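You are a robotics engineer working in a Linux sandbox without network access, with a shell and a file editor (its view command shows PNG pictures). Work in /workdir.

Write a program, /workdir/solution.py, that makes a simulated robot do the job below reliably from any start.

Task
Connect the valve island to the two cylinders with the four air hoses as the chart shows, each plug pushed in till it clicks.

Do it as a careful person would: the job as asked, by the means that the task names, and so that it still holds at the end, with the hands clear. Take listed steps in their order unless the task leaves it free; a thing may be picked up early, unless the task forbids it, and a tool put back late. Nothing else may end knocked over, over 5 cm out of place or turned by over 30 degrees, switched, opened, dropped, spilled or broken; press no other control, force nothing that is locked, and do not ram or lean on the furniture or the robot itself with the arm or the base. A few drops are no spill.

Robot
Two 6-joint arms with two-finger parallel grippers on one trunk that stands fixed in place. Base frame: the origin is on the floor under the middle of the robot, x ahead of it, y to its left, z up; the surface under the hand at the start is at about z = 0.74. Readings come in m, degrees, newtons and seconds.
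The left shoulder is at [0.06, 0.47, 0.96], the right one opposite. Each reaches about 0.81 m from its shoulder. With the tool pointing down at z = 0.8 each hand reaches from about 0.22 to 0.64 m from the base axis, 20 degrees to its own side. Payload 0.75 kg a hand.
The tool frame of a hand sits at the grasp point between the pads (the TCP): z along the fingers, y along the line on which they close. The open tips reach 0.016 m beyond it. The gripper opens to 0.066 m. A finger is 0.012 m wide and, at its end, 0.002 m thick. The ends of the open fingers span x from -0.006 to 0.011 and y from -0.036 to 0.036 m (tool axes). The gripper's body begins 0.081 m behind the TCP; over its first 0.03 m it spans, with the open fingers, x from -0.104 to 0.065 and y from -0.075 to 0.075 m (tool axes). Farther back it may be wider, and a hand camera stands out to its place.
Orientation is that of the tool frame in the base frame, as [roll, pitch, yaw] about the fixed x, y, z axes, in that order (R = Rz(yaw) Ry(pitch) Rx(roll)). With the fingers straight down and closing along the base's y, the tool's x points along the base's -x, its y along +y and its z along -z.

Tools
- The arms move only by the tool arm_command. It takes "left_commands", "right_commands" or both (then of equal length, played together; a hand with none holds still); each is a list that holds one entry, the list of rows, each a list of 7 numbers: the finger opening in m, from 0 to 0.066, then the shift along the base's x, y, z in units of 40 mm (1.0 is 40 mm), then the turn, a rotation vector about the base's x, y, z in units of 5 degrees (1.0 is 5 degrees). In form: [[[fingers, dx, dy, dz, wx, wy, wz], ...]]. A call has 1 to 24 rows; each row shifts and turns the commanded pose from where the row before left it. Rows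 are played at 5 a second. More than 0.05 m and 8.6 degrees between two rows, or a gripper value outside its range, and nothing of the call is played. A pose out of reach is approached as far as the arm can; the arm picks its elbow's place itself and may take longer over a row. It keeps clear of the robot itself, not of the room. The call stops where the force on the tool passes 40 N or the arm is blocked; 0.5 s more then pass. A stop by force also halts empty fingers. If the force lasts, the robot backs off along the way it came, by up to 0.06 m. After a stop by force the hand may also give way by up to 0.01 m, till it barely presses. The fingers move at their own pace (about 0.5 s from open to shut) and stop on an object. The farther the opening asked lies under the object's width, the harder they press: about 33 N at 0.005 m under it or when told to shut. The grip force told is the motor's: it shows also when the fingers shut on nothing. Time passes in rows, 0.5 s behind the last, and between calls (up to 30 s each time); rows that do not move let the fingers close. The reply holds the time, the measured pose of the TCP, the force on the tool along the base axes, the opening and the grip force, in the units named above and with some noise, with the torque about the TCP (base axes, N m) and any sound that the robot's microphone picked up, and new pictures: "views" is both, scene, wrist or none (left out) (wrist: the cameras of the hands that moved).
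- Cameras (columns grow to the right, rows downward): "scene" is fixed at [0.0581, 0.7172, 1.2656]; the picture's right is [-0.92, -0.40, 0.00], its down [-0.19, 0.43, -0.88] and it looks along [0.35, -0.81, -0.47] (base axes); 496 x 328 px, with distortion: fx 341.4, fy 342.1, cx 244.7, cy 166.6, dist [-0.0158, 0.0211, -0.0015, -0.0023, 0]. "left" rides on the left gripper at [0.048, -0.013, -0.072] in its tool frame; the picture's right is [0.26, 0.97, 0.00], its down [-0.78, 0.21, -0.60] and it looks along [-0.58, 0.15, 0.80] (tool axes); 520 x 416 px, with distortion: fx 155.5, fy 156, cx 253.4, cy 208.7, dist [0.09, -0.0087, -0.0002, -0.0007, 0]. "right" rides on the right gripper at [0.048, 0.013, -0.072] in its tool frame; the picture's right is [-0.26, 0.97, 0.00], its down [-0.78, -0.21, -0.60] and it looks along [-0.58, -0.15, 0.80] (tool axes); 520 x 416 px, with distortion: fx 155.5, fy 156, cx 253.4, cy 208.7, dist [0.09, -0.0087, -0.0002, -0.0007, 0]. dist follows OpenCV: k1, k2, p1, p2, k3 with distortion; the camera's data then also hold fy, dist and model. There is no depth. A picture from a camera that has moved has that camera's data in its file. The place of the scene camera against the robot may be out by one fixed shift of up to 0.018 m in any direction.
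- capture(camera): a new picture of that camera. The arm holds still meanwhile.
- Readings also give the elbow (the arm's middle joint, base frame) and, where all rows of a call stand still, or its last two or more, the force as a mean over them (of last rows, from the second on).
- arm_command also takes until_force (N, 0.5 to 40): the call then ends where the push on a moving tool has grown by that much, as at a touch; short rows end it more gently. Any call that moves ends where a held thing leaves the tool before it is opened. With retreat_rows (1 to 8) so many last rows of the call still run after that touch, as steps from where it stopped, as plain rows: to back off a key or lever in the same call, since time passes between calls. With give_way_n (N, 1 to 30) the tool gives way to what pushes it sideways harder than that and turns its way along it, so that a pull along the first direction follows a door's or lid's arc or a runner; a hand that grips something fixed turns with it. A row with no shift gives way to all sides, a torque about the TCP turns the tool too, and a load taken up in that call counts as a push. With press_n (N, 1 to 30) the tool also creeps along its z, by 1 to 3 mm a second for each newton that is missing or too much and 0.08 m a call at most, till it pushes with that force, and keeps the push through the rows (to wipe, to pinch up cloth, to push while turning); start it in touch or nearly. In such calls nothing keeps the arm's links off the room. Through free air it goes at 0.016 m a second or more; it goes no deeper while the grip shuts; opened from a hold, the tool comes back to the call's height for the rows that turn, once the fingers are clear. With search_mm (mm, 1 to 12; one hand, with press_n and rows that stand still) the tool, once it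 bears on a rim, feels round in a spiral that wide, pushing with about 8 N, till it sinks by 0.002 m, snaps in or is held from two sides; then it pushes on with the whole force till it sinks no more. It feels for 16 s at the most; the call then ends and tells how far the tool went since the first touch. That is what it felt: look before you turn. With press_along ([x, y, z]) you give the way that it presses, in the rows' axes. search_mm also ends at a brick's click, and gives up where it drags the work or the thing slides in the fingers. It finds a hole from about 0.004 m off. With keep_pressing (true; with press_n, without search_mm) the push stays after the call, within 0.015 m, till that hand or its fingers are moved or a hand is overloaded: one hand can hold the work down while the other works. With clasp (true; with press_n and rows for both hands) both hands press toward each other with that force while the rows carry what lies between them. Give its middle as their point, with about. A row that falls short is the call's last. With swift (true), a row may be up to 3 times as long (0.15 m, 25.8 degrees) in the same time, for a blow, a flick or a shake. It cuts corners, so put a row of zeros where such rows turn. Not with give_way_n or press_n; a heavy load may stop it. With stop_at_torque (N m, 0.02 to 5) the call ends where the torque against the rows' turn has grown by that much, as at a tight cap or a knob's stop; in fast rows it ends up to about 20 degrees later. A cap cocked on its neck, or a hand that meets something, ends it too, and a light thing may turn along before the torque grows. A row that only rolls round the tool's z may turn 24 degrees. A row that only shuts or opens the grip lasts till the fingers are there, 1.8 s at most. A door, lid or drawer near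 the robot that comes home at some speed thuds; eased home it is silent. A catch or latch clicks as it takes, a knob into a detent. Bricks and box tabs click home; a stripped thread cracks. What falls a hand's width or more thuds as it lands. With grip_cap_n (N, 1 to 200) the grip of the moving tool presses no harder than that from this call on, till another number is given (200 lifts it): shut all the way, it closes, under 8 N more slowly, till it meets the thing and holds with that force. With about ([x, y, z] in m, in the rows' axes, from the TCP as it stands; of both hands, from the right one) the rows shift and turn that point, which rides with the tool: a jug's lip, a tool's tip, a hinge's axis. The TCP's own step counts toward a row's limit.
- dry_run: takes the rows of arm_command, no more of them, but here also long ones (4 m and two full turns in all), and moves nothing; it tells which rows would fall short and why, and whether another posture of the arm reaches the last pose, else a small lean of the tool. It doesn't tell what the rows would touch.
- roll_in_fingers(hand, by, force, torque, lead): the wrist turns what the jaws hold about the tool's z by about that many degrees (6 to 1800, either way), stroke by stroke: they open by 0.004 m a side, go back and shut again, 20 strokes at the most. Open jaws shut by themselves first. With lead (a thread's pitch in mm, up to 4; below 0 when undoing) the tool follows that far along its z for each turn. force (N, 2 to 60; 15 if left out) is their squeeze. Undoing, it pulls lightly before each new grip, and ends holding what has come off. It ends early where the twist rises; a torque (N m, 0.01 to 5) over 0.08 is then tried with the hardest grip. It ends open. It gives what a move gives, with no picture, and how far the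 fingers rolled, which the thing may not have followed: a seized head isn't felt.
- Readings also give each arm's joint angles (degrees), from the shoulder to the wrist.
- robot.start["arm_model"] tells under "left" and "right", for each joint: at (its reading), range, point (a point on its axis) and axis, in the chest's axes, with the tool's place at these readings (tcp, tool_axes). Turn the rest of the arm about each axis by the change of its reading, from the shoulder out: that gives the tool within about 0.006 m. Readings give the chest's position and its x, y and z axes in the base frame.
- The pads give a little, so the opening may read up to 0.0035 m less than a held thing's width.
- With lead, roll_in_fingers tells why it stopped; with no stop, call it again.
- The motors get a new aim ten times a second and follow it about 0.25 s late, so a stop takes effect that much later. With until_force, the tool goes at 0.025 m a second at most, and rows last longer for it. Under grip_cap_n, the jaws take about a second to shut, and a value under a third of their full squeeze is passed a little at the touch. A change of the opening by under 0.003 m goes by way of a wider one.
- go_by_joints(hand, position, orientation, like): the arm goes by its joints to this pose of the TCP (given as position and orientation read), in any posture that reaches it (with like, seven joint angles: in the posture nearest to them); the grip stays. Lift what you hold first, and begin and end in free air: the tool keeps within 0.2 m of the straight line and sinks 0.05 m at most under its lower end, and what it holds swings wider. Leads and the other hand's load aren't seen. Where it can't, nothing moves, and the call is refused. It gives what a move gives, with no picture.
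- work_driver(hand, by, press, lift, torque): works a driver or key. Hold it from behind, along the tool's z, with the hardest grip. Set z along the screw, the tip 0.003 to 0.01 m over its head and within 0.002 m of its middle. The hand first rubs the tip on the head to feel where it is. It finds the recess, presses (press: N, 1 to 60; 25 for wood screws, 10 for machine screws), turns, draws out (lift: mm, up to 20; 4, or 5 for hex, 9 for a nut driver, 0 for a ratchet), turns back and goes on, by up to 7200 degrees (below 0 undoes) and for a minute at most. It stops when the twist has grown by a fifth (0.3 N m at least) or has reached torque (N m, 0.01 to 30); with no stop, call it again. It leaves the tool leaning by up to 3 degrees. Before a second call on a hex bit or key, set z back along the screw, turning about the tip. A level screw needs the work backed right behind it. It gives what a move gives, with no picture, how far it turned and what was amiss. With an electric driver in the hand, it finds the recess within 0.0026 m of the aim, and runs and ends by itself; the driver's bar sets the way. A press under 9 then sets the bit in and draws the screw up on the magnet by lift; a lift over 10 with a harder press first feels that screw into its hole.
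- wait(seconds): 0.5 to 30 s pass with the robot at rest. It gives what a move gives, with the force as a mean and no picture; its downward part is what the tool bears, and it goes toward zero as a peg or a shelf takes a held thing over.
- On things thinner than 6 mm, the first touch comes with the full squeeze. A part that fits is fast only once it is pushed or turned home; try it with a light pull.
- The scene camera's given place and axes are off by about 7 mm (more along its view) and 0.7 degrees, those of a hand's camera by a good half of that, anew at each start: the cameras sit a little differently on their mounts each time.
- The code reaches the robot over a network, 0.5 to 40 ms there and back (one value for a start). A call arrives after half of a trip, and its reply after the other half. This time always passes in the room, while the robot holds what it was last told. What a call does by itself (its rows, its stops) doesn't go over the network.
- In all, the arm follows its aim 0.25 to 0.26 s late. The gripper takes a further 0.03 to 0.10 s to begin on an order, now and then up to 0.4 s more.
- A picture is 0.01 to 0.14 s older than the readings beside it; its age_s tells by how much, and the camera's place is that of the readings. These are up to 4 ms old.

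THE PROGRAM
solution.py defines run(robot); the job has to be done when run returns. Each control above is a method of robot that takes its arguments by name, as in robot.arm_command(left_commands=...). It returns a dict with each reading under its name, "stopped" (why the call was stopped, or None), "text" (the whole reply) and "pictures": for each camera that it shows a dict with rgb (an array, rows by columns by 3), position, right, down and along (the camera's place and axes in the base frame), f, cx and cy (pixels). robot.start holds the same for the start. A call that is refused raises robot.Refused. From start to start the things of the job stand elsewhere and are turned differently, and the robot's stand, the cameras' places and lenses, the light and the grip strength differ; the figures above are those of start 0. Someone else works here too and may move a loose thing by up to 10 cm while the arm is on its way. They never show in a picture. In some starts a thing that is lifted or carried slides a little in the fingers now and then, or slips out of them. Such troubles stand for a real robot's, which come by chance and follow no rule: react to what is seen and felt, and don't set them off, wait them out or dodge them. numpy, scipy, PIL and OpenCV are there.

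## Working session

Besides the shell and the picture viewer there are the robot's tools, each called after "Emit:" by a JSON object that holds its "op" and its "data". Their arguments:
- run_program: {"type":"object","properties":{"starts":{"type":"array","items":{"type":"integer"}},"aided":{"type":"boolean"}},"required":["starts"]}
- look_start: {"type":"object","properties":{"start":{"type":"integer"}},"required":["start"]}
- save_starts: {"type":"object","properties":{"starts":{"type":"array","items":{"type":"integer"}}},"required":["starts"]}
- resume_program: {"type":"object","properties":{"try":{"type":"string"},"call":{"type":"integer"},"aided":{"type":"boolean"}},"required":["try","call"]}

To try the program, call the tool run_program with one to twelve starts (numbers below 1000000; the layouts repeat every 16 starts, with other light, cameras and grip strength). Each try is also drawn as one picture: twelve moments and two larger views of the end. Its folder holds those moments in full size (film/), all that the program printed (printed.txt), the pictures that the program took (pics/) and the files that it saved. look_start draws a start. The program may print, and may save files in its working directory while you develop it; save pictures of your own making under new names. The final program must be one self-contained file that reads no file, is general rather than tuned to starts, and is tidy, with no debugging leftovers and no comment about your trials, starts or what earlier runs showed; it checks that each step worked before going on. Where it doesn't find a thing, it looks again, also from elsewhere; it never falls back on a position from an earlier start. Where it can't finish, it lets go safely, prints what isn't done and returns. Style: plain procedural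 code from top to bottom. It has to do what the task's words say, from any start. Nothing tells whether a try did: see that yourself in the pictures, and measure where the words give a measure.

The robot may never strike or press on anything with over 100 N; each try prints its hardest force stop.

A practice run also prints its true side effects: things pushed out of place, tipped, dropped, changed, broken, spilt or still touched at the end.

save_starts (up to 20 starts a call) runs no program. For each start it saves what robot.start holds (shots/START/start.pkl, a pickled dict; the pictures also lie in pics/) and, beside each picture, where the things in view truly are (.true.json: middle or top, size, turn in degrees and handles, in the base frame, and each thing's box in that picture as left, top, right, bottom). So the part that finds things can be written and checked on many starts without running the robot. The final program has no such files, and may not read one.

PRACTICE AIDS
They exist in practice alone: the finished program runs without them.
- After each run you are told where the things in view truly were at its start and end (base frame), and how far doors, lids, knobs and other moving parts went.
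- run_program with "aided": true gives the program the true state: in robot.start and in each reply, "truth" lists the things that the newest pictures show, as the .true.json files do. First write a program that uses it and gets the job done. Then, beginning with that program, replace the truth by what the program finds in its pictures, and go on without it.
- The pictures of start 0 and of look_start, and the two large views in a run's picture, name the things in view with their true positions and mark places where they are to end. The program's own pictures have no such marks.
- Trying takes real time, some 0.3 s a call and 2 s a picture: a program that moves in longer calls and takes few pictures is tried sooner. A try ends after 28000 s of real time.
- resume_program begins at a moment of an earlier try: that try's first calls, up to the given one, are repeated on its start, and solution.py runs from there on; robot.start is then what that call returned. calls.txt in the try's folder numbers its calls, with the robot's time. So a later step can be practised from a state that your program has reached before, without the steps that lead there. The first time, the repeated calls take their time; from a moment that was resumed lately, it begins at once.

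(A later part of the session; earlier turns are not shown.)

```bash
cd /workdir; cat src/c_see.py src/d_plug.py
```

```text
# ---------------------------------------------------------------- the fingers

FINGER_X = 0.0025       # middle of a finger along the tool's x
FINGER_END = 0.016      # its end along the tool's z
# Sections of a finger: height above its end, front, rear, inner and outer face.
FINGER_SECTIONS = MM * np.array([(0, -5, 5, 0.5, 1), (39, -17.5, 13.2, 3, 18), (56, -23, 18, 5.5, 21),
                                 (67.5, -28.5, 28, 7, 22.5), (95, -22, 12.5, 10, 25.5)])
# The ends of a finger's front edge, as far up as it can meet the face of a port.
FINGER_FRONT = np.array([[FINGER_X - 0.005, 0, FINGER_END], [FINGER_X - 0.0224, 0, FINGER_END - 0.05]])


def finger_marks(opening):
    marks, run = [], 0.028
    for side in (1, -1):
        front = np.array([FINGER_X - 0.005, side * opening / 2, FINGER_END])
        rear = front + 0.010 * X
        outer = rear + side * 0.001 * Y
        marks += [segment(front, rear, 8, Z, DARK)[1:-1],
                  segment(front, front + run * np.array([-0.32, side * 0.08, -1]), 16, -X, DARK)[1:],
                  segment(outer, outer + run * np.array([0.21, side * 0.405, -1]), 16,
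                          X + 0.3 * side * Y, DARK)[1:]]
    return np.vstack(marks)


def locate_camera(views):
    """Where the camera truly sits on its hand, from the open fingers in several pictures, and how sure that is."""
    view = dict(views[0], grey=np.max([v["grey"] for v in views], axis=0))
    marks, grasp_point = finger_marks(view["opening"]), np.array([FINGER_X, 0, FINGER_END - 0.005])

    def outline(v):
        return placed(marks, grasp_point - turn(v[3:]) @ grasp_point - v[:3], turn(v[3:]))

    shifts = lattice(*[np.arange(-16, 17, 2) * MM] * 3)
    likely = shifts[np.argsort(-contrast(view, marks, marks[:, :3] - shifts[:, None], 2))[:30]]
    fits = [fit_outline(view, outline, np.r_[shift, 0, 0, 0], np.zeros(6), np.repeat([6 * MM, 0.5 * DEG], 3),
                        (4, 2, 1.5, 1.5)) for shift in likely]
    values, support = max(fits, key=lambda f: share(f[1]))
    return view["eye"] + values[:3], share(support)


def hide(view, sections):
    """Strikes a solid off the picture; it is given as a chain of convex sections in the tool's frame."""
    pixels = (project(view, sections) * 16).astype(np.int32)
    for pair in zip(pixels, pixels[1:]):
        cv2.fillConvexPoly(view["clear"], cv2.convexHull(np.vstack(pair)), 0, cv2.LINE_8, 4)


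def hide_fingers(view):
    steps = np.arange(0, len(FINGER_SECTIONS) - 0.99, 0.5)
    sections = np.array([np.interp(steps, np.arange(len(column)), column) for column in FINGER_SECTIONS.T]).T
    for side in (1, -1):
        hide(view, np.array([lattice(FINGER_X + np.linspace(front, rear, 3),
                                     side * (view["opening"] / 2 + np.linspace(inner, outer, 3)),
                                     [FINGER_END - up]) for up, front, rear, inner, outer in sections]))
    view["clear"] = cv2.erode(view["clear"], np.ones((3, 3), np.uint8))


# ---------------------------------------------------------------- the rig

PLATE_FRONT, PLATE_BACK, PLATE_END, PLATE_TOP = -0.004, 0.108, 0.469, 0.010
BLOCK_TOP = 0.080
BLOCKS = [(0.0, 0.095)] + [(y, 0.0198) for y in PORT_Y.values() if abs(y) > 0.1]   # middle, half width
RING_X, RING_RADIUS = -0.0015, 0.00725


def port_centre(name):
    return np.array([RING_X, PORT_Y[name], PORT_Z])


def ring_marks(name, count):
    angle = np.arange(count) * 2 * np.pi / count
    outward = np.c_[np.zeros(count), np.cos(angle), np.sin(angle)]
    return np.c_[port_centre(name) + RING_RADIUS * outward, np.cross(X, outward), outward,
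                 np.full(count, RING)]


def block_marks():
    """The feet and sides of the blocks, and the ends of the plate."""
    marks = []
    for y, half in BLOCKS:
        marks.append(segment((0, y - half, PLATE_TOP), (0, y + half, PLATE_TOP), int(half / 0.005), Z, DARK))
        marks += [segment((0, y + k * half, PLATE_TOP), (0, y + k * half, BLOCK_TOP), 10, k * Y, STEP)
                  for k in (1, -1)]
    for k in (1, -1):
        corner = (PLATE_BACK, k * PLATE_END, PLATE_TOP)
        marks += [segment((PLATE_FRONT, k * PLATE_END, PLATE_TOP), corner, 8, k * Y, DARK),
                  segment((PLATE_BACK, k * 0.41, PLATE_TOP), corner, 4, X + Z, DARK)]
    return np.vstack(marks)


EDGE_MARKS = segment((PLATE_FRONT, -PLATE_END, 0), (PLATE_FRONT, PLATE_END, 0), 120, -X - Z, DARK)
# The top edges are rounded and seem to shift with the light, so they serve for rough fits only.
TOP_MARKS = np.vstack([segment((0, y - half, BLOCK_TOP), (0, y + half, BLOCK_TOP), 16, Z, STEP)
                       for y, half in BLOCKS])


def rig_marks(ports):
    return np.vstack([EDGE_MARKS, block_marks()] + [ring_marks(name, 16) for name in ports])


def share(support):
    """How much of these marks, as far as they are in sight, was found."""
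    return np.nansum(support) / max(np.isfinite(support).sum(), 12)


def seen_from(marks, place, axes):
    """Marks of the rig's frame in the frame of a tool that stands at place with these axes."""
    return np.c_[(marks[:, :3] - place) @ axes, marks[:, 3:6] @ axes, marks[:, 6:9] @ axes, marks[:, 9]]


def refine_in_rig(view, marks, start, prior, spread, reaches):
    """The tool's place and axes in the rig's frame, and the support of each mark."""
    values = np.r_[start[0], turn_between(prior[1], start[1])]
    values, support = fit_outline(
        view, lambda v: seen_from(marks, v[:3], turn(v[3:]) @ prior[1]), values,
        np.r_[prior[0], 0, 0, 0], np.array(spread), reaches)
    return (values[:3], turn(values[3:]) @ prior[1]), support


def best_in_rig(view, marks, guesses, spread):
    """The best of the fits from several guesses, each good to so many metres and radians."""
    fits = [refine_in_rig(view, marks, guess, guess, np.repeat(spread, 3), (5, 3, 2, 1.5)) for guess in guesses]
    return max(fits, key=lambda f: np.nansum(f[1]))


def look_alikes(pose, centre):
    """Poses swung about a port, from which its ring and the plate's edge look nearly the same."""
    poses = []
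    for pitch, sway in lattice([0, -2.5, 2.5], [0, -2.5, 2.5]):
        swing = turn((pitch * Y + sway * unit(X + Z)) * DEG)
        poses.append((centre + swing @ (pose[0] - centre) + 0.0025 * pitch * unit(X - Z), swing @ pose[1]))
    return poses


def search_rig(view, marks, prior, slack):
    """Finds the plate's front edge, then the rings above it; slack is how far off the prior may be."""
    place, axes = prior
    trials = lattice(np.arange(-1, 1.001, 0.02) * (0.7 * slack + 0.15 * np.hypot(place[0], place[2])),
                     np.arange(-15, 15.1, 1.0) * DEG)
    turns = Rotation.from_rotvec(trials[:, 1:] * Z).as_matrix() @ axes
    moved = (EDGE_MARKS[::2, :3] - place - trials[:, :1, None] * X) @ turns
    _, normal, _, _ = responses(view, seen_from(EDGE_MARKS[::2], place, axes), 1)
    pixels = project(view, moved)
    inside, outside = (sample(view["grey"], pixels + k * normal) for k in (-2, 2))
    far = np.minimum(outside, sample(view["grey"], pixels + 7 * normal))
    seen = in_sight(view, pixels)
    best = (np.clip((far - inside) / (far + inside + 10), -0.1, 0.45) * seen).sum(1).argmax()
    start = (place + trials[best, 0] * X, turns[best])
    start, _ = refine_in_rig(view, EDGE_MARKS, start, start, [0.01, 1e-4, 1e-4, 1e-3, 1e-3, 0.05], (4, 2))

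    # Each lean of the hand puts that edge elsewhere on the table; the rings tell which is right.
    eye = view["eye"]
    ends = unit(seen_from(segment((PLATE_FRONT, start[0][1] - 0.1, 0), (PLATE_FRONT, start[0][1] + 0.1, 0), 2, Z, DARK), *start)[:, :3] - eye)
    blue = cv2.GaussianBlur(view["blue"], (0, 0), 1.5)
    rings = np.array([ring_marks(name, 6)[:, :3] for name in PORT_Y])
    centres = rings.mean(1, keepdims=True)
    spots = np.concatenate([rings, centres + 2.2 * (rings - centres)], axis=1)
    slides = np.arange(-slack, slack, 0.002)
    found = []
    for lean in lattice(np.arange(-9, 9.1, 1.5) * DEG, np.arange(-9, 9.1, 1.5) * DEG, [0]):
        tool = turn(lean) @ start[1]
        lines, origin = ends @ tool.T, tool @ eye + place[2] * Z
        near, far = origin - lines * (origin[2] / lines[:, 2:])
        square = turn(np.arctan2(far[0] - near[0], far[1] - near[1]) * Z)
        at = np.array([PLATE_FRONT - (square @ near)[0], place[1], place[2]])
        moved = (spots - at - slides[:, None, None, None] * Y) @ (square @ tool)
        pixels = project(view, moved)
        colour = sample(blue, pixels)
        score = np.clip(np.minimum(colour[..., :6].mean(-1), 2 * colour[..., :6].min(-1) - colour[..., 6:].min(-1))
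                        - colour[..., 6:].mean(-1), 0, 0.05)
        score = (np.sqrt(score) * in_sight(view, pixels[..., 0, :])).sum(1)
        found.append((score.max(), at + slides[score.argmax()] * Y, square @ tool))
    found.sort(key=lambda f: -f[0])
    spread = [slack / 2 + 0.002] * 2 + [0.003] + [0.07] * 3
    fits = [refine_in_rig(view, marks, f[1:], prior, spread, (5, 3, 2, 1.5)) for f in found[:4]]
    return max(fits, key=lambda f: np.nansum(f[1]))



# ---------------------------------------------------------------- plugs
# A plug's own frame: the origin in its middle, x toward the nipple, a flat of the hexagon up.

TIP, HEX_FRONT, HEX_REAR, HEX_CORNER, HEX_FLAT = 0.024, 0.010, -0.012, 0.009, 0.0078
BOOT = [(-0.024, 0), (-0.024, 0.0045), (-0.020, 0.0066), (HEX_REAR, 0.0066), (HEX_REAR, 0)]
NIPPLE = [(HEX_FRONT, 0), (HEX_FRONT, 0.003), (0.0225, 0.003), (TIP, 0.002), (TIP, 0)]
HEXAGON = np.array([turn(k * 60 * DEG * X) @ Y for k in range(7)])
COLOUR_KIND = {"blue": BLUE, "yellow": YELLOW}


def turned_outline(profile, eye, kind):
    """Silhouette marks of a convex turned shape; the profile lists (x, radius) back to front."""
    profile = np.array(profile)
    runs = np.diff(profile, axis=0)
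    slopes = np.arctan2(-runs[:, 1], runs[:, 0])
    across = np.hypot(eye[1], eye[2])
    spots = []
    for corner, run, slope in zip(profile, runs, slopes):
        count = int(run[0] / 0.002)
        for x, radius in corner + (np.arange(count)[:, None] + 0.5) / max(count, 1) * run:
            height = (radius - np.tan(slope) * (eye[0] - x)) / across
            if abs(height) < 1:
                spots += [(x, radius, slope, k * np.arccos(height)) for k in (1, -1)]
    for (x, radius), low, high in zip(profile[1:-1], slopes[:-1], slopes[1:]):
        for angle in (np.arange(24) + 0.5) * np.pi / 12:
            slope = np.arctan((radius - across * np.cos(angle)) / (eye[0] - x))
            if low <= slope <= high:
                spots.append((x, radius, slope, angle))
    x, radius, slope, angle = np.array(spots).T[:, :, None]
    up = unit(eye * [0, 1, 1])
    radial = np.cos(angle) * up + np.sin(angle) * np.cross(X, up)
    points, outward = x * X + radius * radial, np.sin(slope) * X + np.cos(slope) * radial
    return np.c_[points, unit(np.cross(outward, eye - points)), outward, np.full(len(points), kind)]


def off_axis(marks, eye, x):
    """How far from the plug's axis the sight line to each mark passes the plane at x."""
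    share = (x - marks[:, :1]) / (eye[0] - marks[:, :1])
    crossing = marks[:, :3] + share * (eye - marks[:, :3])
    return np.where(share[:, 0] >= 0, np.hypot(crossing[:, 1], crossing[:, 2]), np.inf)


def plug_marks(colour, eye):
    """The edges of a plug that show from the eye, both in the plug's frame."""
    boot, nipple = turned_outline(BOOT, eye, COLOUR_KIND[colour]), turned_outline(NIPPLE, eye, STEP)
    beside_hose = np.abs(boot[:, :3] @ unit(np.cross(X, eye))) > 0.004
    before_hexagon = (eye[0] < HEX_REAR) | (off_axis(boot, eye, HEX_REAR) > HEX_CORNER)
    marks = [boot[(beside_hose | (boot[:, 0] == HEX_REAR)) & before_hexagon],
             nipple[off_axis(nipple, eye, HEX_FRONT) > HEX_CORNER]]
    corners = HEX_CORNER * HEXAGON
    normals = unit(corners[:-1] + corners[1:])
    facing = normals @ eye > HEX_FLAT + 0.12 * np.linalg.norm(eye)
    for i in range(6):
        if facing[i] or facing[i - 1]:
            marks.append(segment(corners[i] + HEX_REAR * X, corners[i] + HEX_FRONT * X, 8,
                                 unit(corners[i]), STEP))
        if facing[i]:
            marks.append(segment(corners[i] + HEX_FRONT * X, corners[i + 1] + HEX_FRONT * X, 5,
                                 X + normals[i], STEP))
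    return np.vstack(marks)


def placed(marks, place, axes):
    return np.c_[marks[:, :3] @ axes.T + place, marks[:, 3:6] @ axes.T, marks[:, 6:9] @ axes.T, marks[:, 9]]


def fit_plug(view, colour, start, prior, spread, reaches):
    """Fits a plug in the tool's frame; spread is along and about the prior's axes."""
    def pose(v):
        return prior[0] + prior[1] @ v[:3], prior[1] @ turn(v[3:])

    values = np.r_[(start[0] - prior[0]) @ prior[1], turn_between(np.eye(3), prior[1].T @ start[1])]
    for part in (reaches[:-2], reaches[-2:]):
        place, axes = pose(values)
        marks = plug_marks(colour, (view["eye"] - place) @ axes)
        values, support = fit_outline(view, lambda v: placed(marks, *pose(v)), values, np.zeros(6),
                                      np.array(spread), part)
    metal = marks[:, 9] == STEP
    support = np.nan_to_num(support)
    return {"colour": colour, "pose": pose(values), "boot": support[~metal].mean(), "metal": support[metal].mean(),
            "tip": support[marks[:, 0] > 0.02].sum() / 8, "marks": placed(marks, *pose(values)), "support": support}


# Spots around the middle of a boot, in mm along and across: boot, hose, hexagon, bare mat.
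END_SPOTS = np.array([(2, 0), (1, 4.5), (1, -4.5), (-2, 4.5), (-2, -4.5), (-4, 0), (-12, 0), (-20, 0),
                      (8, 0), (12, 0), (16, 0), (22, 0), (9, 5), (9, -5),
                      (0, 12), (0, -12), (-14, 8), (-14, -8)]) * MM


def distinct(ends, gap=0.013):
    """Of sightings that share a boot, only the best; the best come first."""
    kept = []
    for end in sorted(ends, key=lambda e: -e["quality"]):
        boot = end["at"][:2] - 0.016 * turn(end["yaw"] * Z)[:2, 0]
        if all(np.linalg.norm(boot - other) > gap for _, other in kept):
            kept.append((end, boot))
    return [end for end, _ in kept]


def find_ends(view, place, axes, colour, span):
    """Loose plugs in a picture taken with the tool at this place and these axes in the rig's frame."""
    cell = 1.5 * MM
    steps = np.arange(-span, span, cell)
    ground = (lattice(steps, steps, [HEX_FLAT]) + place * [1, 1, 0]).reshape(len(steps), -1, 3)
    local = (ground - place) @ axes
    pixels = project(view, local)
    seen = (in_sight(view, pixels) & (unit(local - view["eye"]) @ axes[2] < -0.45)).astype(np.float32)
    paints = {each: np.clip((sample(view[each], pixels) - 0.05) / 0.17, 0, 1) * seen for each in COLOUR_KIND}
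    paint = paints[colour]
    spots = np.argwhere(cv2.blur(paint, (5, 5)) > 0.55)
    if not len(spots):
        return []
    yaws = np.arange(36) * 10 * DEG
    cos, sin = np.cos(yaws)[:, None], np.sin(yaws)[:, None]
    along, across = END_SPOTS.T / cell
    where = spots[:, None, None, ::-1] + np.stack([sin * along + cos * across, cos * along - sin * across], -1)
    tint, bare = sample(paint, where), sample(np.maximum(*paints.values()), where[..., 8:14, :])
    score = (0.25 * (tint[..., :6].mean(-1) + tint[..., :6].min(-1) + tint[..., 6:8].mean(-1) + tint[..., 6:8].max(-1))
             - bare.mean(-1) - 0.5 * np.minimum(tint[..., 14::2].mean(-1), tint[..., 15::2].mean(-1))
             - 3 * (1 - sample(seen, where).mean(-1)))
    ends = []
    while score.max() > 0.6:
        i, k = np.unravel_index(score.argmax(), score.shape)
        shape = score[i, k]
        score[np.outer(np.linalg.norm(spots - spots[i], axis=1) * cell < 0.010, np.cos(yaws - yaws[k]) > 0.5)] = 0
        boot, close = ground[tuple(spots[i])], place[2] < 0.075
        sight = boot - place - axes @ view["eye"]
        fits = []
        # A plug lies nose down where its hose arches over another.
        for turned, dip, error in lattice(np.array([0, -10, 10, -20, 20]) * DEG, np.array([0, 14]) * DEG,
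                                          [0, -0.005, 0.005] if close else [0]):
            lying, lift = turn((yaws[k] + turned) * Z) @ turn(dip * Y), 0.026 * np.sin(dip) + error
            guess = (boot + lift * sight / sight[2] + 0.016 * lying[:, 0] - place) @ axes, axes.T @ lying
            spread = [0.005, 0.005, 0.006, 0.2, 0.08, 0.2] if close else [0.005, 0.005, 0.001, 0.02, 0.02, 0.2]
            fit = fit_plug(view, colour, guess, guess, spread, (7, 4, 3, 2, 1.5)[not close:])
            fits.append((fit["boot"] + fit["metal"] - 0.3 * dip, fit))
        end = max(fits, key=lambda f: f[0])[1]
        heading = axes @ end["pose"][1][:, 0]
        end.update(at=place + axes @ end["pose"][0], yaw=np.arctan2(heading[1], heading[0]),
                   dip=-np.arcsin(heading[2]), quality=shape + end["boot"] + end["metal"])
        ends.append(end)
    return distinct(ends)
```

```bash
cd /workdir; cat src/e_arm.py; cat dev/dbg.py; ls runs | tail -15; ls runs/035_start175
```

```text
# ---------------------------------------------------------------- moving the arms
# Goals are true poses of the tool in the rig's frame.  Each arm keeps what its camera last
# told about the error of its readings: a shift of the place and a lean of the axes.

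JOINTS = [0, 1, 3, 4, 5, 6]
DEAD_BAND = np.array([0.06, 0.7, 0.28, 0.06, 0.06, 0.05]) * DEG     # friction, to either side
STIFFNESS = np.array([64, 156, 315, 37, 100, 8.0])                  # N m per radian
MOST_LAG = 0.065        # an aim farther from the tool counts as a blocked arm
WIDE = 0.066


def new_cell(robot):
    cell = {"robot": robot, "reply": robot.start, "heading": np.eye(3), "filled": [], "setbacks": 0,
            "snapped": False}
    for hand in HANDS:
        cell[hand] = {"cell": cell, "hand": hand, "side": SIDE[hand], "model": robot.start["arm_model"][hand],
                      "aim": read_pose(robot.start, hand), "grip": WIDE, "sag": np.zeros(6),
                      "shift": -np.array([0.5, 0, TABLE]), "lean": np.eye(3), "eye": None, "plug": None,
                      "thinnest": 0.0}
    return cell


def forward(arm, joints):
    """The tool's pose in the base frame and its Jacobian."""
    model, reply = arm["model"], arm["cell"]["reply"]
    axes, place = np.array(reply["chest axes"]).T, np.array(reply["chest position"])
    lines = []
    for angle, k in zip(joints, JOINTS):
        axis, point = unit(np.array(model["axis"][k])), np.array(model["point"][k])
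        lines.append((axes @ axis, axes @ point + place))
        step = turn(axis * (angle - model["at"][k] * DEG))
        place, axes = place + axes @ (point - step @ point), axes @ step
    place = place + axes @ model["tcp"]
    axes = Rotation.from_matrix(axes @ np.array(model["tool_axes"]).T).as_matrix()
    directions, points = np.array(lines).transpose(1, 0, 2)
    return (place, axes), np.c_[np.cross(directions, place - points), directions].T


def inverse(arm, pose, joints):
    """Joint angles for a pose in the base frame, reached from the given ones."""
    for _ in range(40):
        (place, axes), jacobian = forward(arm, joints)
        error = np.r_[pose[0] - place, turn_between(axes, pose[1])]
        if np.abs(error).max() < 1e-6:
            break
        step = np.linalg.solve(jacobian.T @ jacobian + 1e-5 * np.eye(6), jacobian.T @ error)
        joints = joints + step * min(1, 0.25 / np.abs(step).max())
        joints[2] = max(joints[2], 5 * DEG)
    return joints


def joints_now(arm):
    reply = arm["cell"]["reply"]
    return inverse(arm, read_pose(reply, arm["hand"]), np.array(reply[arm["hand"] + "_joint angles"])[JOINTS] * DEG)


def joints_for(arm, pose):
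    reading = arm["cell"]["heading"].T @ (pose[0] - arm["shift"]), arm["lean"].T @ pose[1]
    return inverse(arm, reading, joints_now(arm))


def pose_now(arm):
    place, axes = read_pose(arm["cell"]["reply"], arm["hand"])
    return arm["cell"]["heading"] @ place + arm["shift"], arm["lean"] @ axes


def set_pose_now(arm, pose):
    place, axes = read_pose(arm["cell"]["reply"], arm["hand"])
    arm["shift"], arm["lean"] = pose[0] - arm["cell"]["heading"] @ place, pose[1] @ axes.T


def grip_width(arm):
    return arm["cell"]["reply"][arm["hand"] + "_grip_width"]


def holding(arm):
    return arm["grip"] == 0 and arm["thinnest"] < grip_width(arm) < 0.0185


def resting_aim(arm):
    """The aim at which the arm stays where it is without pushing."""
    return forward(arm, joints_now(arm) + arm["sag"])[0]


def way_to(arm, aim):
    """The shift and the turn from the arm's aim to a new one, in the units of a row."""
    way = np.r_[aim[0] - arm["aim"][0], turn_between(arm["aim"][1], aim[1])]
    return way / np.repeat([0.04, 5 * DEG], 3)


def in_reach(arm, pose):
    row = [0.03] + way_to(arm, forward(arm, joints_for(arm, pose) + arm["sag"])[0]).tolist()
    reply = arm["cell"]["robot"].dry_run(**{arm["hand"] + "_commands": [[row]]})
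    return arm["hand"] + " hand would fall short" not in reply


def play(legs, step=0.03, still=1, look=False, free=True):
    """Takes each arm's aim in a straight line to a new one, with the fingers at arm["grip"]."""
    cell, rows, told = legs[0][0]["cell"], {}, ""
    ways = [way_to(arm, aim) for arm, aim in legs]
    count = max(int(max(np.linalg.norm(w[:3]) * 0.04 / step, np.linalg.norm(w[3:]) / 1.4)) + 1 for w in ways)
    for (arm, _), way in zip(legs, ways):
        rows[arm["hand"] + "_commands"] = ([[arm["grip"]] + (way / count).tolist()] * count
                                           + [[arm["grip"]] + [0.0] * 6] * still)
    for first in range(0, count + still, 24):
        views = {"views": "wrist"} if look and first + 24 >= count + still else {}
        cell["reply"] = cell["robot"].arm_command(
            **{name: [part[first:first + 24]] for name, part in rows.items()}, **views)
        record(cell)  #DBG
        told += cell["reply"]["text"]
        if cell["reply"]["stopped"]:
            say("stopped:", cell["reply"]["stopped"])  #DBG
            break
    cell["snapped"] |= "snap" in told
    for arm, aim in legs:
        if cell["reply"]["stopped"]:
            arm["aim"] = resting_aim(arm) if free else read_pose(cell["reply"], arm["hand"])
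        elif arm["hand"] + " hand out of reach" not in told:
            arm["aim"] = aim
        elif count > 1:
            arm["aim"] = resting_aim(arm)
    LOG[-1]["aims"] = {h: cell[h]["aim"] for h in HANDS}  #DBG
    if "out of reach" in told: say("SHORT", count)  #DBG
    return not cell["reply"]["stopped"]


def learn_sag(arm, before):
    """Takes the joints' sag from how far they lag behind their aim after a free move from before."""
    now = joints_now(arm)
    went, lag = now - before, inverse(arm, arm["aim"], now) - now
    rate = np.interp(np.abs(went), [0.11 * DEG, 0.12 * DEG, 1.5 * DEG], [0, 0.5, 1])
    sag = arm["sag"] + rate * (lag - np.sign(went) * DEAD_BAND - arm["sag"])
    arm["sag"] = np.clip(np.clip(sag, lag - 1.2 * DEAD_BAND, lag + 1.2 * DEAD_BAND), -6 * DEG, 6 * DEG)


def check_hold(arm):
    check(arm["grip"] > 0 or holding(arm) or arm["cell"]["snapped"], "the plug slipped out of the fingers")


def move(legs, step=0.03, look=False, push=None):
    """Moves arms to poses, allowing for sag and friction.

    Push is a force along the rig's x; without one the way has to be free.
    """
    aims, starts = [], [joints_now(arm) for arm, _ in legs]
    for (arm, pose), now in zip(legs, starts):
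        goal = joints_for(arm, pose)
        aim = goal + arm["sag"] + np.sign(goal - now) * DEAD_BAND
        if push:
            jacobian = forward(arm, goal)[1][:3]
            bend = arm["cell"]["heading"][0] @ jacobian / STIFFNESS
            aim += bend * min(push, MOST_LAG / np.linalg.norm(jacobian @ bend))
        aims.append((arm, forward(arm, aim)[0]))
    done = play(aims, step, look=look, free=push is None)
    for (arm, _), before in zip(legs, starts):
        check_hold(arm)
        if push is None:
            check(done, "the arm was stopped on its way")
            learn_sag(arm, before)


def creep(arm, shift, way, look=False):
    """A short shift with no turn in it, since turns jolt the tool; across the way it is damped."""
    shift = arm["cell"]["heading"].T @ (0.7 * shift + 0.3 * (shift @ way) * way)
    done = play([(arm, (arm["aim"][0] + shift, arm["aim"][1]))], 0.004, look=look)
    check_hold(arm)
    return done


def ease(arm):
    """Takes any push off the tool."""
    play([(arm, resting_aim(arm))], 0.006, free=False)


def set_grip(arm, opening):
    arm["grip"] = opening
    for _ in range(2):
        if play([(arm, arm["aim"])], still=4, free=False):
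            break


def picture(arm):
    """The arm's picture: the one that came with the last move, else a new one."""
    cell, hand = arm["cell"], arm["hand"]
    if hand not in (cell["reply"].get("pictures") or {}):
        cell["reply"] = dict(cell["reply"], pictures=cell["robot"].capture(camera=hand)["pictures"])
        record(cell, True)  #DBG
    return make_view(cell["reply"], hand)


def look(arm):
    view = dict(picture(arm), eye=arm["eye"])
    hide_fingers(view)
    return view


# ---- development only
import pickle, time, traceback
np.set_printoptions(precision=1, suppress=True, linewidth=220)
LOG, LINES, LIMIT, SETBACKS = [], [], 1000, 10
def record(cell, shot=False):
    r = cell["reply"]
    if not shot and len(LOG) > LIMIT: raise KeyError("call limit")
    LOG.append(dict(r, shot=shot, tag="", aims={h: cell[h]["aim"] for h in HANDS}, sag={h: cell[h]["sag"].copy() for h in HANDS}, marks=[]))
def say(*a):
    LINES.append("[%d] " % len(LOG) + " ".join("%.3g" % x if isinstance(x, float) else str(x) for x in a))
def mark(arm, tag, view, what):
    LOG[-1]["marks"].append(dict(what, tag=tag, hand=arm["hand"], eye=view["eye"], now=pose_now(arm), plug=arm["plug"]))
def snapshot(cell, name):
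    r = cell["robot"].capture(camera="scene")
    cv2.imwrite("s_%03d_%s.png" % (len(LOG), name.replace(" ", "")), np.asarray(r["pictures"]["scene"]["rgb"])[:, :, ::-1])
    open("trace.txt", "w").write("\n".join(LINES) + "\n")
def true_tip(arm, port):
    r = arm["cell"]["reply"]
    if arm["hand"] not in (r.get("pictures") or {}) or "truth" not in r: return ""
    p = read_pose(r, arm["hand"])[0]
    ps = [t for t in r["truth"] if t["name"] == "hose plug"]
    if not ps: return ""
    t = min(ps, key=lambda t: np.linalg.norm(t["centre"] - p))
    y, e = np.radians(t["yaw"]), np.radians(t["tilt"] - 90)
    tip = np.array(t["centre"]) + 0.024 * np.array([-np.sin(y) * np.cos(e), np.cos(y) * np.cos(e), np.sin(e)])
    return "TRUE %s yaw %d pitch %d" % ((tip - [0, PORT_Y[port], 0.788]) / MM, t["yaw"] + 90, t["tilt"] - 90)
def held_text(arm):
    p = arm["plug"]; m, f = p["pose"]
    return "%s tilt %.1f yaw %.1f roll %.0f boot %.2f metal %.2f tip %.2f w %.1f" % (m / MM, np.degrees(np.arcsin(f[2, 0])), np.degrees(np.arcsin(f[1, 0])), np.degrees(np.arctan2(-f[1, 2], f[1, 1])), p["boot"], p["metal"], p["tip"], grip_width(arm) / MM)
def ends_text(ends):
    return ["%s(%d %d %.1f y%d q%.1f m%.1f)" % (e["colour"][0], *(e["at"] / MM), e["yaw"] / DEG, e["quality"], e["metal"]) for e in ends]
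def force_text(arm):
    return "F" + str(np.array(arm["cell"]["reply"][arm["hand"] + "_contact_force"]).round().astype(int))
_run = run
def run(robot):
    t = time.time()
    try:
        _run(robot)
    except Exception:
        LINES.append(traceback.format_exc()); print(LINES[-1][-600:])
    finally:
        open("trace.txt", "w").write("\n".join(LINES) + "\n")
        pickle.dump([dict(robot.start, tag="start", marks=[])] + LOG, open("log.pkl", "wb"))
        print("calls", len(LOG), "real %d s" % (time.time() - t))
029_start64
029_start72
029_start76
029_start77
029_start78
035_start109
035_start111
035_start118
035_start147
035_start173
035_start175
035_start177
035_start191
035_start199
035_start58
calls.txt
film
film.png
log.pkl
pics
printed.txt
s_071_1B.png
s_137_fail.png
s_164_fail.png
s_178_fail.png
s_194_fail.png
s_235_2A.png
s_261_fail.png
s_275_fail.png
s_293_fail.png
s_322_fail.png
s_349_fail.png
s_363_fail.png
solution.py
trace.txt
```

View /workdir/runs/035_start175/film.png

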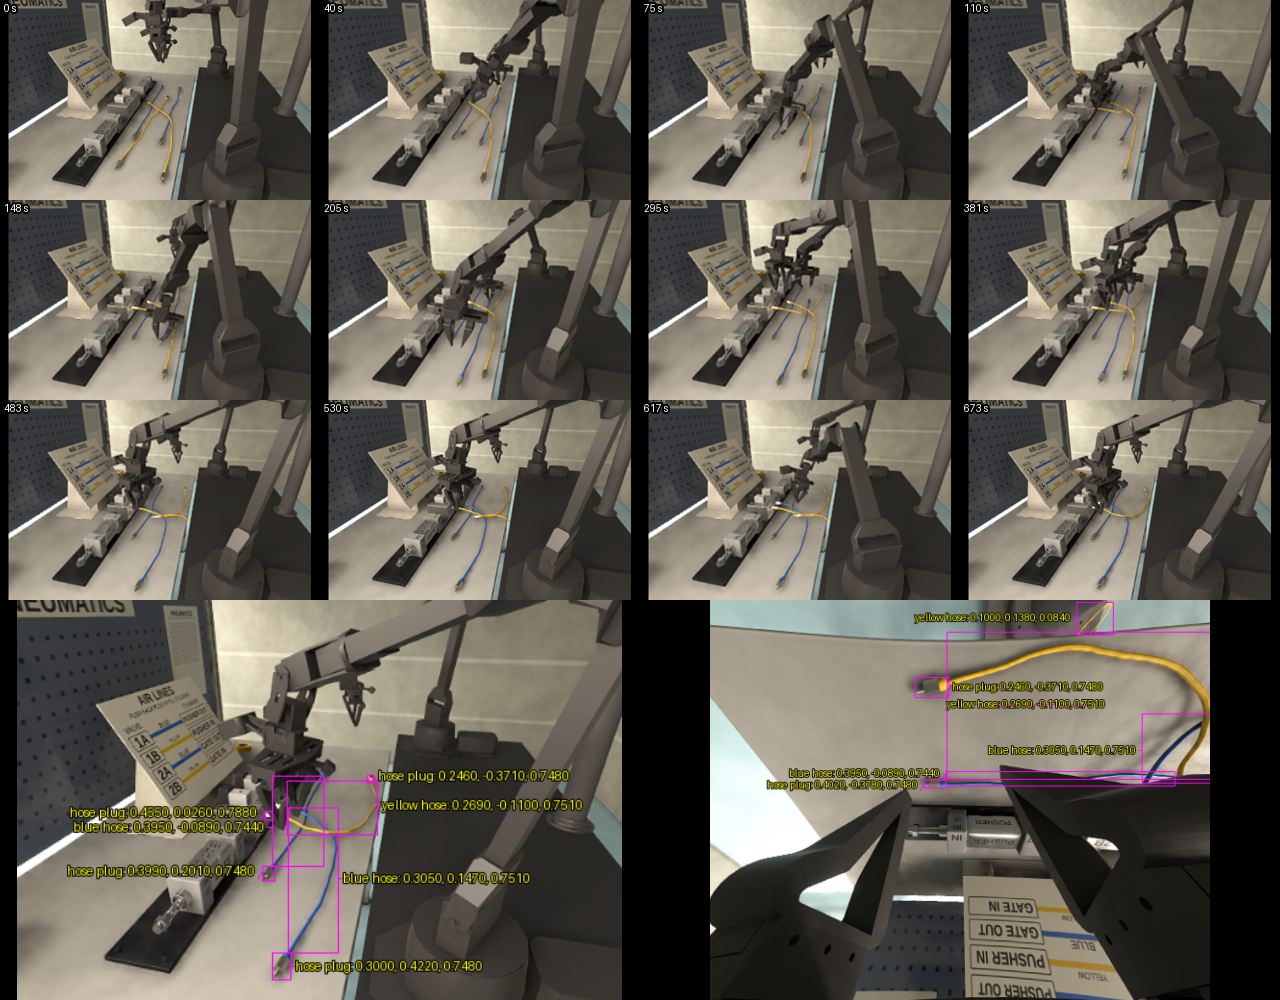

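```bash
cd /workdir; grep -v "creep\|lower\|  rig\|push" runs/035_start175/trace.txt | cut -c1-230 | head -130
```

```text
[1] left eye [ 46.2 -10.5 -73.3] 0.952 rig [-149.   169.4  194.1] 0.988 4.62
[1] right eye [ 53.9  14.7 -76. ] 0.874 rig [-132.2 -173.2  193.5] 0.981 2.43
[6] right take yellow [-128.7 -207.2    7.7] -102 lean 0 room [30. 30.] berth -0.13 0.207
[14]   down [-1.9 -2.2  1.7] F[-1 -1  2] seen z 7.2 dip 3
[15]   grasped [1.3 0.  9.9] off [-1.4 -2.4  1.9] 0.0166
[18]       left sees b(-78 193 7.7 y91 q2.5 m0.6) b(-192 202 7.4 y88 q2.5 m0.5) y(-230 370 10.3 y90 q2.3 m0.6) y(-105 155 7.8 y79 q2.1 m0.5) y(102 73 7.7 y-26 q1.8 m0.4) y(78 109 7.9 y90 q1.7 m0.2) y(-156 -24 7.7 y96 q1.6 m0.3) y(
[19]       left sees b(-201 201 7.7 y88 q2.5 m0.7) y(-241 377 7.5 y86 q2.3 m0.7) y(70 98 7.9 y97 q2.0 m0.4) y(94 59 7.5 y-8 q1.6 m0.3) y(-170 -19 7.9 y60 q0.9 m0.2)
[20]       left sees b(-90 198 7.6 y89 q2.5 m0.7) y(-120 156 7.8 y79 q2.3 m0.5)
[20]   drawn 0.41 y(-120 156 7.8 y79 q2.3 m0.5) [array([30. , 25.2])]
[30] stopped: stopped in row 2 (right hand): the force on the tool passed its limit at 41 N (the readings are from after the stop); the commanded pose is now the measured one
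[36]       left sees b(-74 198 7.6 y90 q2.5 m0.6) b(-191 212 7.7 y90 q2.3 m0.5) y(-101 159 7.4 y78 q2.5 m0.7)
[36] left take yellow [-101.   159.4    7.4] 78.3 lean 0 room [30.  24.4] berth -0.11 0.159
[37]       left sees y(-97 163 8.0 y77 q2.7 m0.8)
[48]   down [-0.6  0.4 -0. ] F[ 2 -1  0] seen z 8.0 dip 6
[49]   grasped [-1.9 -0.  10.1] off [-0.7 -0.3  0.3] 0.0166
[52] left held [-1.9 -0.  10.1] tilt 12.8 yaw 0.4 roll 3 boot 0.75 metal 0.84 tip 1.50 w 16.6 reach 14.7
[52]  try 1B 0 -0.3 error [0. 0. 0.] roll -5
[56]   seen [-7.6 -3.6 10.9] TRUE [459.   -3.   11.3] yaw 0 pitch 3
[66]    seat [11.8 -0.7  0.1] F[-27  11   0]
[67] RESULT 1B
[72]       left sees b(-210 195 7.7 y85 q2.6 m0.6) y(-252 366 7.5 y87 q1.9 m0.6)
[74]       left sees b(-201 197 7.6 y85 q2.6 m0.7) y(-242 363 7.4 y87 q2.4 m0.7) y(70 102 10.0 y80 q2.1 m0.5) y(97 58 7.6 y-12 q1.6 m0.3) y(-119 -13 7.7 y44 q1.1 m0.0)
[75]       left sees b(-90 198 7.7 y88 q2.6 m0.7) y(-41 -4 7.8 y77 q1.7 m0.3)
[76]       left sees b(-189 199 7.8 y84 q2.6 m0.8) y(-228 354 10.6 y87 q2.3 m0.7)
[76] left take blue [-189.3  199.3    7.8] 84.8 lean 0 room [30. 30.] berth -0.15 0.199
[77]       left sees b(-186 203 7.0 y85 q2.6 m0.8)
[87]   down [-0.1  0.4  1.3] F[ 0 -1  1] seen z 7.0 dip 4
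[88]   grasped [-1.8 -0.  10.3] off [-0.3 -0.2  1.3] 0.0166
[91]   drawn 0.41 b(-182 -162 7.8 y-91 q2.1 m0.5) [array([30.,  9.])]
[104] right take blue [-190.2 -161.6   11.2] -95.1 lean 0 room [30.   8.6] berth -0.15 0.162
[114]   down [ 0.2  0.3 -1.1] F[-2 -4 -1] seen z 10.5 dip 3
[115]   grasped [24.2 -0.   5. ] off [ 0.5  0.8 -1.1] 0.0046
[131] FAILED a plug was no longer where it had been seen
[138]       left sees b(-181 410 7.6 y85 q2.5 m0.6) y(-252 367 7.6 y86 q1.6 m0.4)
[140]       left sees b(-90 198 7.6 y89 q2.5 m0.6) y(-40 -1 7.7 y76 q1.5 m0.3)
[141]       left sees b(-77 196 7.6 y90 q2.5 m0.6) b(-163 397 10.3 y88 q2.3 m0.6) y(-52 -139 7.9 y-23 q2.4 m0.4) y(57 91 7.9 y-141 q1.8 m0.3) y(96 81 7.7 y-23 q1.8 m0.6) y(-186 -32 7.9 y107 q1.7 m0.1) y(-159 -57 7.7 y6 q1.0 m0.0)
[143]   drawn 0.41 b(-132 -150 7.7 y-91 q2.2 m0.3) [array([30., 30.])]
[145] right take blue [-148.7 -158.1    7.5] -82.5 lean 0 room [30. 30.] berth -0.15 0.158
[154]   down [0.6 0.6 2.7] F[-2 -2  2] seen z 5.6 dip 0
[155]   grasped [-1.9 -0.  10.9] off [0.8 0.7 2.9] 0.0166
[156] FAILED the plug slipped out of the fingers
[157] stopped: stopped in row 2 (right hand): the held thing left the tool; the commanded pose is now the measured one
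[165]       left sees b(-77 196 7.6 y90 q2.5 m0.6) b(-163 398 10.1 y88 q2.3 m0.7) y(-52 -138 7.9 y-23 q2.5 m0.6) y(92 84 7.7 y-14 q1.7 m0.5) y(80 118 7.9 y64 q1.7 m0.3) y(-177 -67 10.0 y-81 q1.1 m0.2)
[166]   drawn 0.41 b(-131 -152 7.8 y-90 q2.2 m0.3) [array([30., 30.])]
[169] right take blue [-151.2 -161.     7.6] -91.5 lean 0 room [30. 30.] berth -0.15 0.161
[170] FAILED a plug was no longer where it had been seen
[179]       left sees b(-181 408 7.5 y86 q2.6 m0.6) y(-251 367 7.7 y87 q2.2 m0.6)
[180]       left sees b(-179 400 10.4 y84 q2.3 m0.6) y(-250 364 10.8 y89 q2.3 m0.4)
[180] left take yellow [-250.6  364.4   10.8] 89.4 lean -8 room [ 8.5 30. ] berth -0.14 0.364
[181]       left sees y(-248 367 4.7 y86 q2.5 m0.7)
[185]   down [-2.3  2.2  9.2] F[ 1 -1  3] seen z 4.7 dip 6
[186]   grasped [27.5 -0.   5.9] off [-2.   2.4  9.4] 0
[186] FAILED the fingers missed the plug
[195]       left sees b(-182 409 7.5 y85 q2.5 m0.6)
[197]       left sees b(-108 176 7.8 y77 q1.8 m0.4)
[198]       left sees b(-196 407 7.6 y86 q2.7 m0.7)
[199]       left sees b(-174 402 10.5 y84 q2.5 m0.7) y(-243 367 7.5 y86 q2.2 m0.7) y(74 100 9.8 y68 q2.1 m0.6) y(96 57 7.6 y-7 q1.6 m0.3) y(-170 -24 7.8 y176 q1.2 m0.3) y(-135 -10 7.7 y100 q1.1 m0.0)
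[200]   drawn 0.41 b(-143 -158 7.8 y-84 q2.3 m0.5) [array([30., 30.])]
[202] right take blue [-151.8 -160.5    7.6] -91.5 lean 0 room [30. 30.] berth -0.15 0.161
[212]   down [1.  1.8 0.9] F[1 2 2] seen z 7.5 dip -0
[213]   grasped [-3.  -0.  11.2] off [1.3 1.7 1. ] 0.0166
[216] right held [-4.  -0.2 11.2] tilt 18.7 yaw -0.2 roll 1 boot 0.83 metal 0.59 tip 0.80 w 16.6 reach 21.8
[216]  try 2A 0 -0.3 error [0. 0. 0.] roll 0
[220]   seen [-8.1  0.6  7.2] TRUE [458.    1.4   7.3] yaw 1 pitch 3
[230]    seat [13.4 -0.1  0.3] F[-25  -9  -1]
[231] RESULT 2A
[236]       left sees b(-185 428 10.4 y80 q2.5 m0.7)
[238]       left sees b(-91 198 7.6 y90 q2.5 m0.6) y(-40 -3 7.8 y78 q1.8 m0.3) y(-95 -3 7.8 y99 q0.9 m0.3)
[239]       left sees b(-178 423 10.6 y80 q2.5 m0.7) y(-247 383 7.5 y82 q2.4 m0.7) y(70 98 7.8 y96 q1.9 m0.3) y(-181 -1 7.7 y-164 q1.7 m0.3) y(-190 24 7.8 y139 q1.7 m0.1) y(-122 -31 10.6 y-54 q1.4 m0.4) y(-121 12 7.8 y48 q1.0 m0.0
[240]       left sees b(-182 427 7.9 y79 q2.1 m0.3) y(-258 387 7.8 y81 q2.1 m0.5)
[240] left take yellow [-258.2  387.2    7.8] 81.8 lean -20 room [30. 30.] berth -0.14 0.387
[241]       left sees y(-250 385 10.7 y83 q2.6 m0.7)
[250]   down [-0.8 -0.1 -2.8] F[ 2 -2 -4] seen z 10.7 dip 10
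[251]   grasped [-1.3 -0.  13.8] off [-0.8  0.2 -1.7] 0.0145
[253] stopped: stopped in row 4 (left hand): the held thing left the tool; the commanded pose is now the measured one
[253] FAILED the plug slipped out of the fingers
[262]       left sees b(-185 424 10.1 y79 q2.6 m0.8)
[264]       left sees b(-177 419 10.4 y79 q2.4 m0.8) b(-137 -11 7.7 y66 q1.5 m0.4) y(-140 8 7.9 y21 q2.2 m0.5) y(65 105 9.6 y95 q2.0 m0.4) y(-163 9 7.9 y40 q1.6 m0.3) y(-196 5 7.9 y66 q1.4 m0.3)
[265]       left sees b(-93 4 7.8 y106 q1.6 m0.4) b(-91 -40 7.9 y-129 q1.0 m0.1) y(-116 22 10.6 y9 q2.2 m0.7) y(-1 45 9.9 y161 q2.0 m0.5) y(-166 9 7.8 y-138 q1.6 m0.2) y(-175 24 7.5 y61 q1.5 m0.3) y(-113 44 7.8 y64 q1.1 m0.0)
[266]       left sees b(-66 192 7.9 y79 q2.0 m0.6) b(-89 6 7.9 y86 q1.8 m0.4) b(-73 -34 7.7 y-72 q1.3 m0.1) b(-110 -22 10.7 y-112 q1.0 m0.0) y(-118 26 10.7 y8 q2.0 m0.5) y(-8 33 7.7 y-178 q1.8 m0.5) y(49 37 7.7 y1 q1.7 m0.4) y(-16
[266] left take yellow [-118.6   26.6   10.7] 8.54 lean 0 room [ 8.5 18.2] berth -0.12 0.15
[267]       left sees y(-119 10 4.8 y-50 q1.7 m0.3) y(-173 23 12.4 y-179 q1.5 m0.1)
[267] FAILED a plug was no longer where it had been seen
[276]       left sees b(-90 198 7.7 y85 q2.6 m0.7) y(-25 -25 7.9 y-5 q2.0 m0.3) y(-123 -15 7.8 y157 q1.3 m0.3) y(-51 -1 9.1 y37 q1.2 m0.2) y(-76 -6 7.8 y57 q0.9 m0.1)
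[277]       left sees b(-77 196 7.5 y85 q2.6 m0.7) b(-166 414 10.4 y82 q2.3 m0.7) b(-111 -21 7.8 y127 q1.7 m0.1) b(-92 -31 7.7 y94 q1.6 m0.3) b(-105 -68 7.8 y-154 q1.2 m0.1) b(-124 -41 7.7 y-129 q1.1 m0.0) y(-133 15 10.8 y0 q1.9 m
[278]       left sees b(-75 191 7.7 y87 q2.4 m0.5) b(-167 406 10.4 y79 q2.3 m0.7) y(3 2 11.6 y-3 q2.2 m0.5) y(107 75 7.6 y-23 q1.9 m0.6) y(84 112 10.3 y67 q1.9 m0.3) y(-131 7 11.2 y-17 q1.6 m0.3) y(-194 -12 7.8 y-4 q1.6 m0.3) y(-1
[279]       left sees b(-105 183 7.6 y75 q2.2 m0.3)
[280]       left sees b(-198 425 7.6 y79 q2.7 m0.8)
[281]       left sees b(-90 198 7.7 y85 q2.6 m0.7) y(-40 -4 7.8 y78 q1.7 m0.3)
[282]       left sees b(-177 419 10.4 y79 q2.5 m0.8) b(-86 194 7.8 y84 q2.1 m0.5) b(-135 -14 7.6 y75 q1.4 m0.3) y(-140 10 7.8 y20 q2.2 m0.5) y(71 99 7.9 y93 q2.0 m0.4) y(-163 9 7.8 y36 q1.6 m0.3) y(93 60 7.6 y-7 q1.6 m0.3) y(-195 
[283]       left sees b(-95 3 10.8 y92 q1.6 m0.4) b(-79 -35 10.0 y-71 q1.4 m0.3) y(-116 22 10.7 y9 q2.1 m0.7) y(10 52 7.6 y157 q1.8 m0.4) y(-177 17 7.8 y-170 q1.5 m0.3) y(-176 28 7.9 y71 q1.4 m0.3) y(47 56 7.9 y57 q1.3 m0.2) y(-11
[284]       left sees b(-65 192 7.7 y79 q2.0 m0.6) b(-97 2 7.7 y123 q1.7 m0.3) b(-66 -30 7.8 y-23 q1.3 m0.2) b(-108 -23 10.7 y-111 q1.0 m0.0) y(-118 26 10.7 y8 q1.9 m0.5) y(48 36 7.6 y-1 q1.9 m0.5) y(-5 30 7.7 y-174 q1.9 m0.4) y(-
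[284] left take yellow [-118.8   26.5   10.7] 8.43 lean 0 room [ 8.6 18.6] berth -0.12 0.15
[285]       left sees b(-98 4 -0.7 y124 q1.5 m0.4) b(-77 -37 5.7 y-68 q1.1 m0.3) y(-118 9 6.9 y-55 q1.6 m0.2) y(-172 26 11.4 y170 q1.4 m0.1) y(-147 43 15.3 y102 q1.1 m0.0)
[285] FAILED a plug was no longer where it had been seen
[294]       left sees b(-184 426 7.5 y79 q2.5 m0.7)
[296]       left sees b(-76 197 7.5 y85 q2.6 m0.7) b(-166 415 10.2 y82 q2.1 m0.5) b(-111 -24 7.7 y131 q1.8 m0.2) b(-93 -30 7.8 y97 q1.6 m0.3) b(-58 -45 7.8 y20 q1.1 m0.1) b(-124 -40 7.7 y-133 q1.1 m0.0) y(-133 19 10.8 y10 q2.0 m0.
[297]       left sees b(-75 191 7.7 y87 q2.5 m0.5) b(-167 406 10.4 y80 q2.3 m0.7) y(108 74 7.7 y-21 q1.9 m0.6) y(74 67 10.5 y-97 q1.8 m0.4) y(85 112 10.4 y70 q1.8 m0.3) y(-129 9 10.9 y-9 q1.7 m0.3) y(-150 13 7.8 y24 q1.7 m0.3) y(-
[298]       left sees b(-107 182 7.7 y74 q1.9 m0.3)
[299]       left sees b(-198 425 7.7 y79 q2.6 m0.7)
[300]       left sees b(-89 198 7.8 y84 q2.7 m0.7) y(-40 -6 7.8 y78 q1.8 m0.3)
[301]       left sees b(-177 419 10.4 y79 q2.5 m0.8) b(-131 -14 7.7 y72 q1.3 m0.3) y(-139 10 7.8 y20 q2.2 m0.5) y(71 99 7.9 y95 q1.9 m0.3) y(-162 10 7.9 y39 q1.7 m0.3) y(-229 -12 7.8 y176 q1.3 m0.1) y(-194 8 7.9 y69 q1.3 m0.2) y(-
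[302]       left sees b(-94 3 7.8 y107 q1.5 m0.4) b(-89 -43 7.9 y-118 q1.0 m0.1) y(-116 22 10.6 y9 q2.1 m0.7) y(10 53 7.8 y155 q1.9 m0.4) y(-174 25 7.8 y171 q1.6 m0.1) y(-165 8 7.8 y-1 q1.4 m0.4) y(-101 46 7.8 y37 q1.2 m0.3)
[303]       left sees b(-65 194 7.5 y85 q2.1 m0.7) b(-89 6 7.8 y86 q1.7 m0.4) b(-77 -35 7.8 y-88 q1.3 m0.3) b(-110 -21 10.6 y-113 q1.0 m0.0) y(-118 24 10.5 y9 q2.1 m0.6) y(49 37 7.5 y0 q1.9 m0.5) y(-10 27 7.6 y-161 q1.7 m0.4) y(-1
[303] left take yellow [-118.    24.2   10.5] 9.93 lean 0 room [ 8.5 16.4] berth -0.12 0.15
[304]       left sees b(-88 -33 16.8 y-69 q1.3 m0.4) y(-113 26 3.8 y9 q2.2 m0.8) y(-177 21 1.2 y-171 q1.4 m0.1) y(-147 44 13.4 y103 q1.2 m0.0)
[313]   down [-0.4 -0.9  2.7] F[ 1 -3 -2] seen z 3.8 dip 12
[314]   grasped [24.6  0.   3.8] off [-0.1 -1.   2.9] 0
[314] FAILED the fingers missed the plug
[323]       left sees b(-186 416 10.1 y80 q2.6 m0.7)
[325]       left sees b(-76 191 7.8 y86 q2.5 m0.5) b(-169 398 10.7 y80 q2.2 m0.7) y(75 68 10.5 y-90 q2.0 m0.5) y(-132 -3 7.7 y-14 q2.0 m0.3) y(105 75 10.0 y-3 q1.8 m0.6) y(86 110 7.9 y83 q1.7 m0.3) y(-199 -1 7.9 y50 q1.7 m0.3) y(-
[326]       left sees b(-107 181 7.7 y74 q2.0 m0.3)
[327]       left sees b(-200 417 7.6 y80 q2.7 m0.7)
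[328]       left sees b(-89 198 7.8 y84 q2.6 m0.7) y(-39 -5 7.8 y79 q1.7 m0.3)
[329]       left sees b(-178 415 7.7 y81 q2.4 m0.6) b(-129 -41 7.9 y-33 q1.3 m0.4) y(68 103 10.6 y87 q2.0 m0.4) y(-164 16 11.1 y95 q1.8 m0.1) y(-203 3 7.8 y76 q1.4 m0.2) y(-206 -2 7.9 y157 q1.3 m0.1) y(-130 1 7.7 y21 q1.1 m0.3)
[330]       left sees b(-90 198 7.8 y84 q2.7 m0.7) y(-41 2 10.4 y74 q1.7 m0.3)
[331]       left sees b(-76 196 7.5 y86 q2.6 m0.7) b(-167 407 10.4 y82 q2.3 m0.7) b(-105 -24 7.8 y111 q1.7 m0.2) b(-106 -48 7.8 y157 q1.4 m0.2) b(-121 -48 7.7 y-124 q1.1 m0.0) b(-63 -45 7.8 y31 q1.1 m0.1) y(-138 4 7.8 y0 q2.1 m0.4
[332]       left sees b(-65 189 7.7 y78 q2.1 m0.6) b(6 -25 11.7 y164 q2.0 m0.4) b(-103 -3 7.7 y141 q1.9 m0.4) b(-77 -6 7.8 y86 q1.2 m0.2) y(-117 19 7.7 y23 q2.1 m0.5) y(3 41 11.4 y147 q1.9 m0.4) y(-169 17 8.0 y42 q1.4 m0.2) y(-177
[333]       left sees b(-93 0 7.8 y110 q1.5 m0.3) b(-63 -7 7.8 y75 q1.0 m0.0) y(-119 19 7.5 y8 q2.1 m0.4) y(49 44 7.5 y0 q1.7 m0.4) y(-180 16 7.8 y-174 q1.4 m0.1) y(-118 41 7.8 y49 q1.1 m0.0)
[333] left take yellow [-119.3   19.4    7.5] 8.77 lean 0 room [ 9.7 17.1] berth -0.12 0.15
[334]       left sees y(-116 18 2.7 y4 q2.1 m0.5) y(-108 32 1.4 y9 q1.5 m0.5) y(-172 17 3.3 y-172 q1.4 m0.1)
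[340]   down [ 0.1 -4.4  8.4] F[ 0 -2  4] seen z 2.7 dip 16
[341]   grasped [25.8  0.   3.5] off [ 1.2 -4.5  8.6] 0
[341] FAILED the fingers missed the plug
[350]       left sees b(-107 181 7.7 y74 q1.9 m0.3)
[351]       left sees b(-201 416 7.7 y80 q2.7 m0.7)
[352]       left sees b(-89 198 7.7 y84 q2.6 m0.7) y(-39 -6 7.9 y78 q1.7 m0.3)
[353]       left sees b(-180 410 10.3 y80 q2.5 m0.8) b(-129 -42 7.9 y-33 q1.4 m0.4) y(70 100 7.9 y99 q1.9 m0.4) y(94 60 7.7 y-8 q1.6 m0.4)
[354]       left sees b(-90 198 7.8 y84 q2.7 m0.7)
[355]       left sees b(-76 196 7.5 y85 q2.6 m0.7) b(-168 406 10.3 y82 q2.3 m0.7) b(-105 -25 7.7 y111 q1.8 m0.1) b(-93 -35 7.8 y100 q1.5 m0.3) b(-64 -48 7.8 y34 q1.1 m0.2) b(-127 -48 7.8 y-142 q0.9 m0.0) y(54 97 7.9 y-166 q1.8 m0.
```

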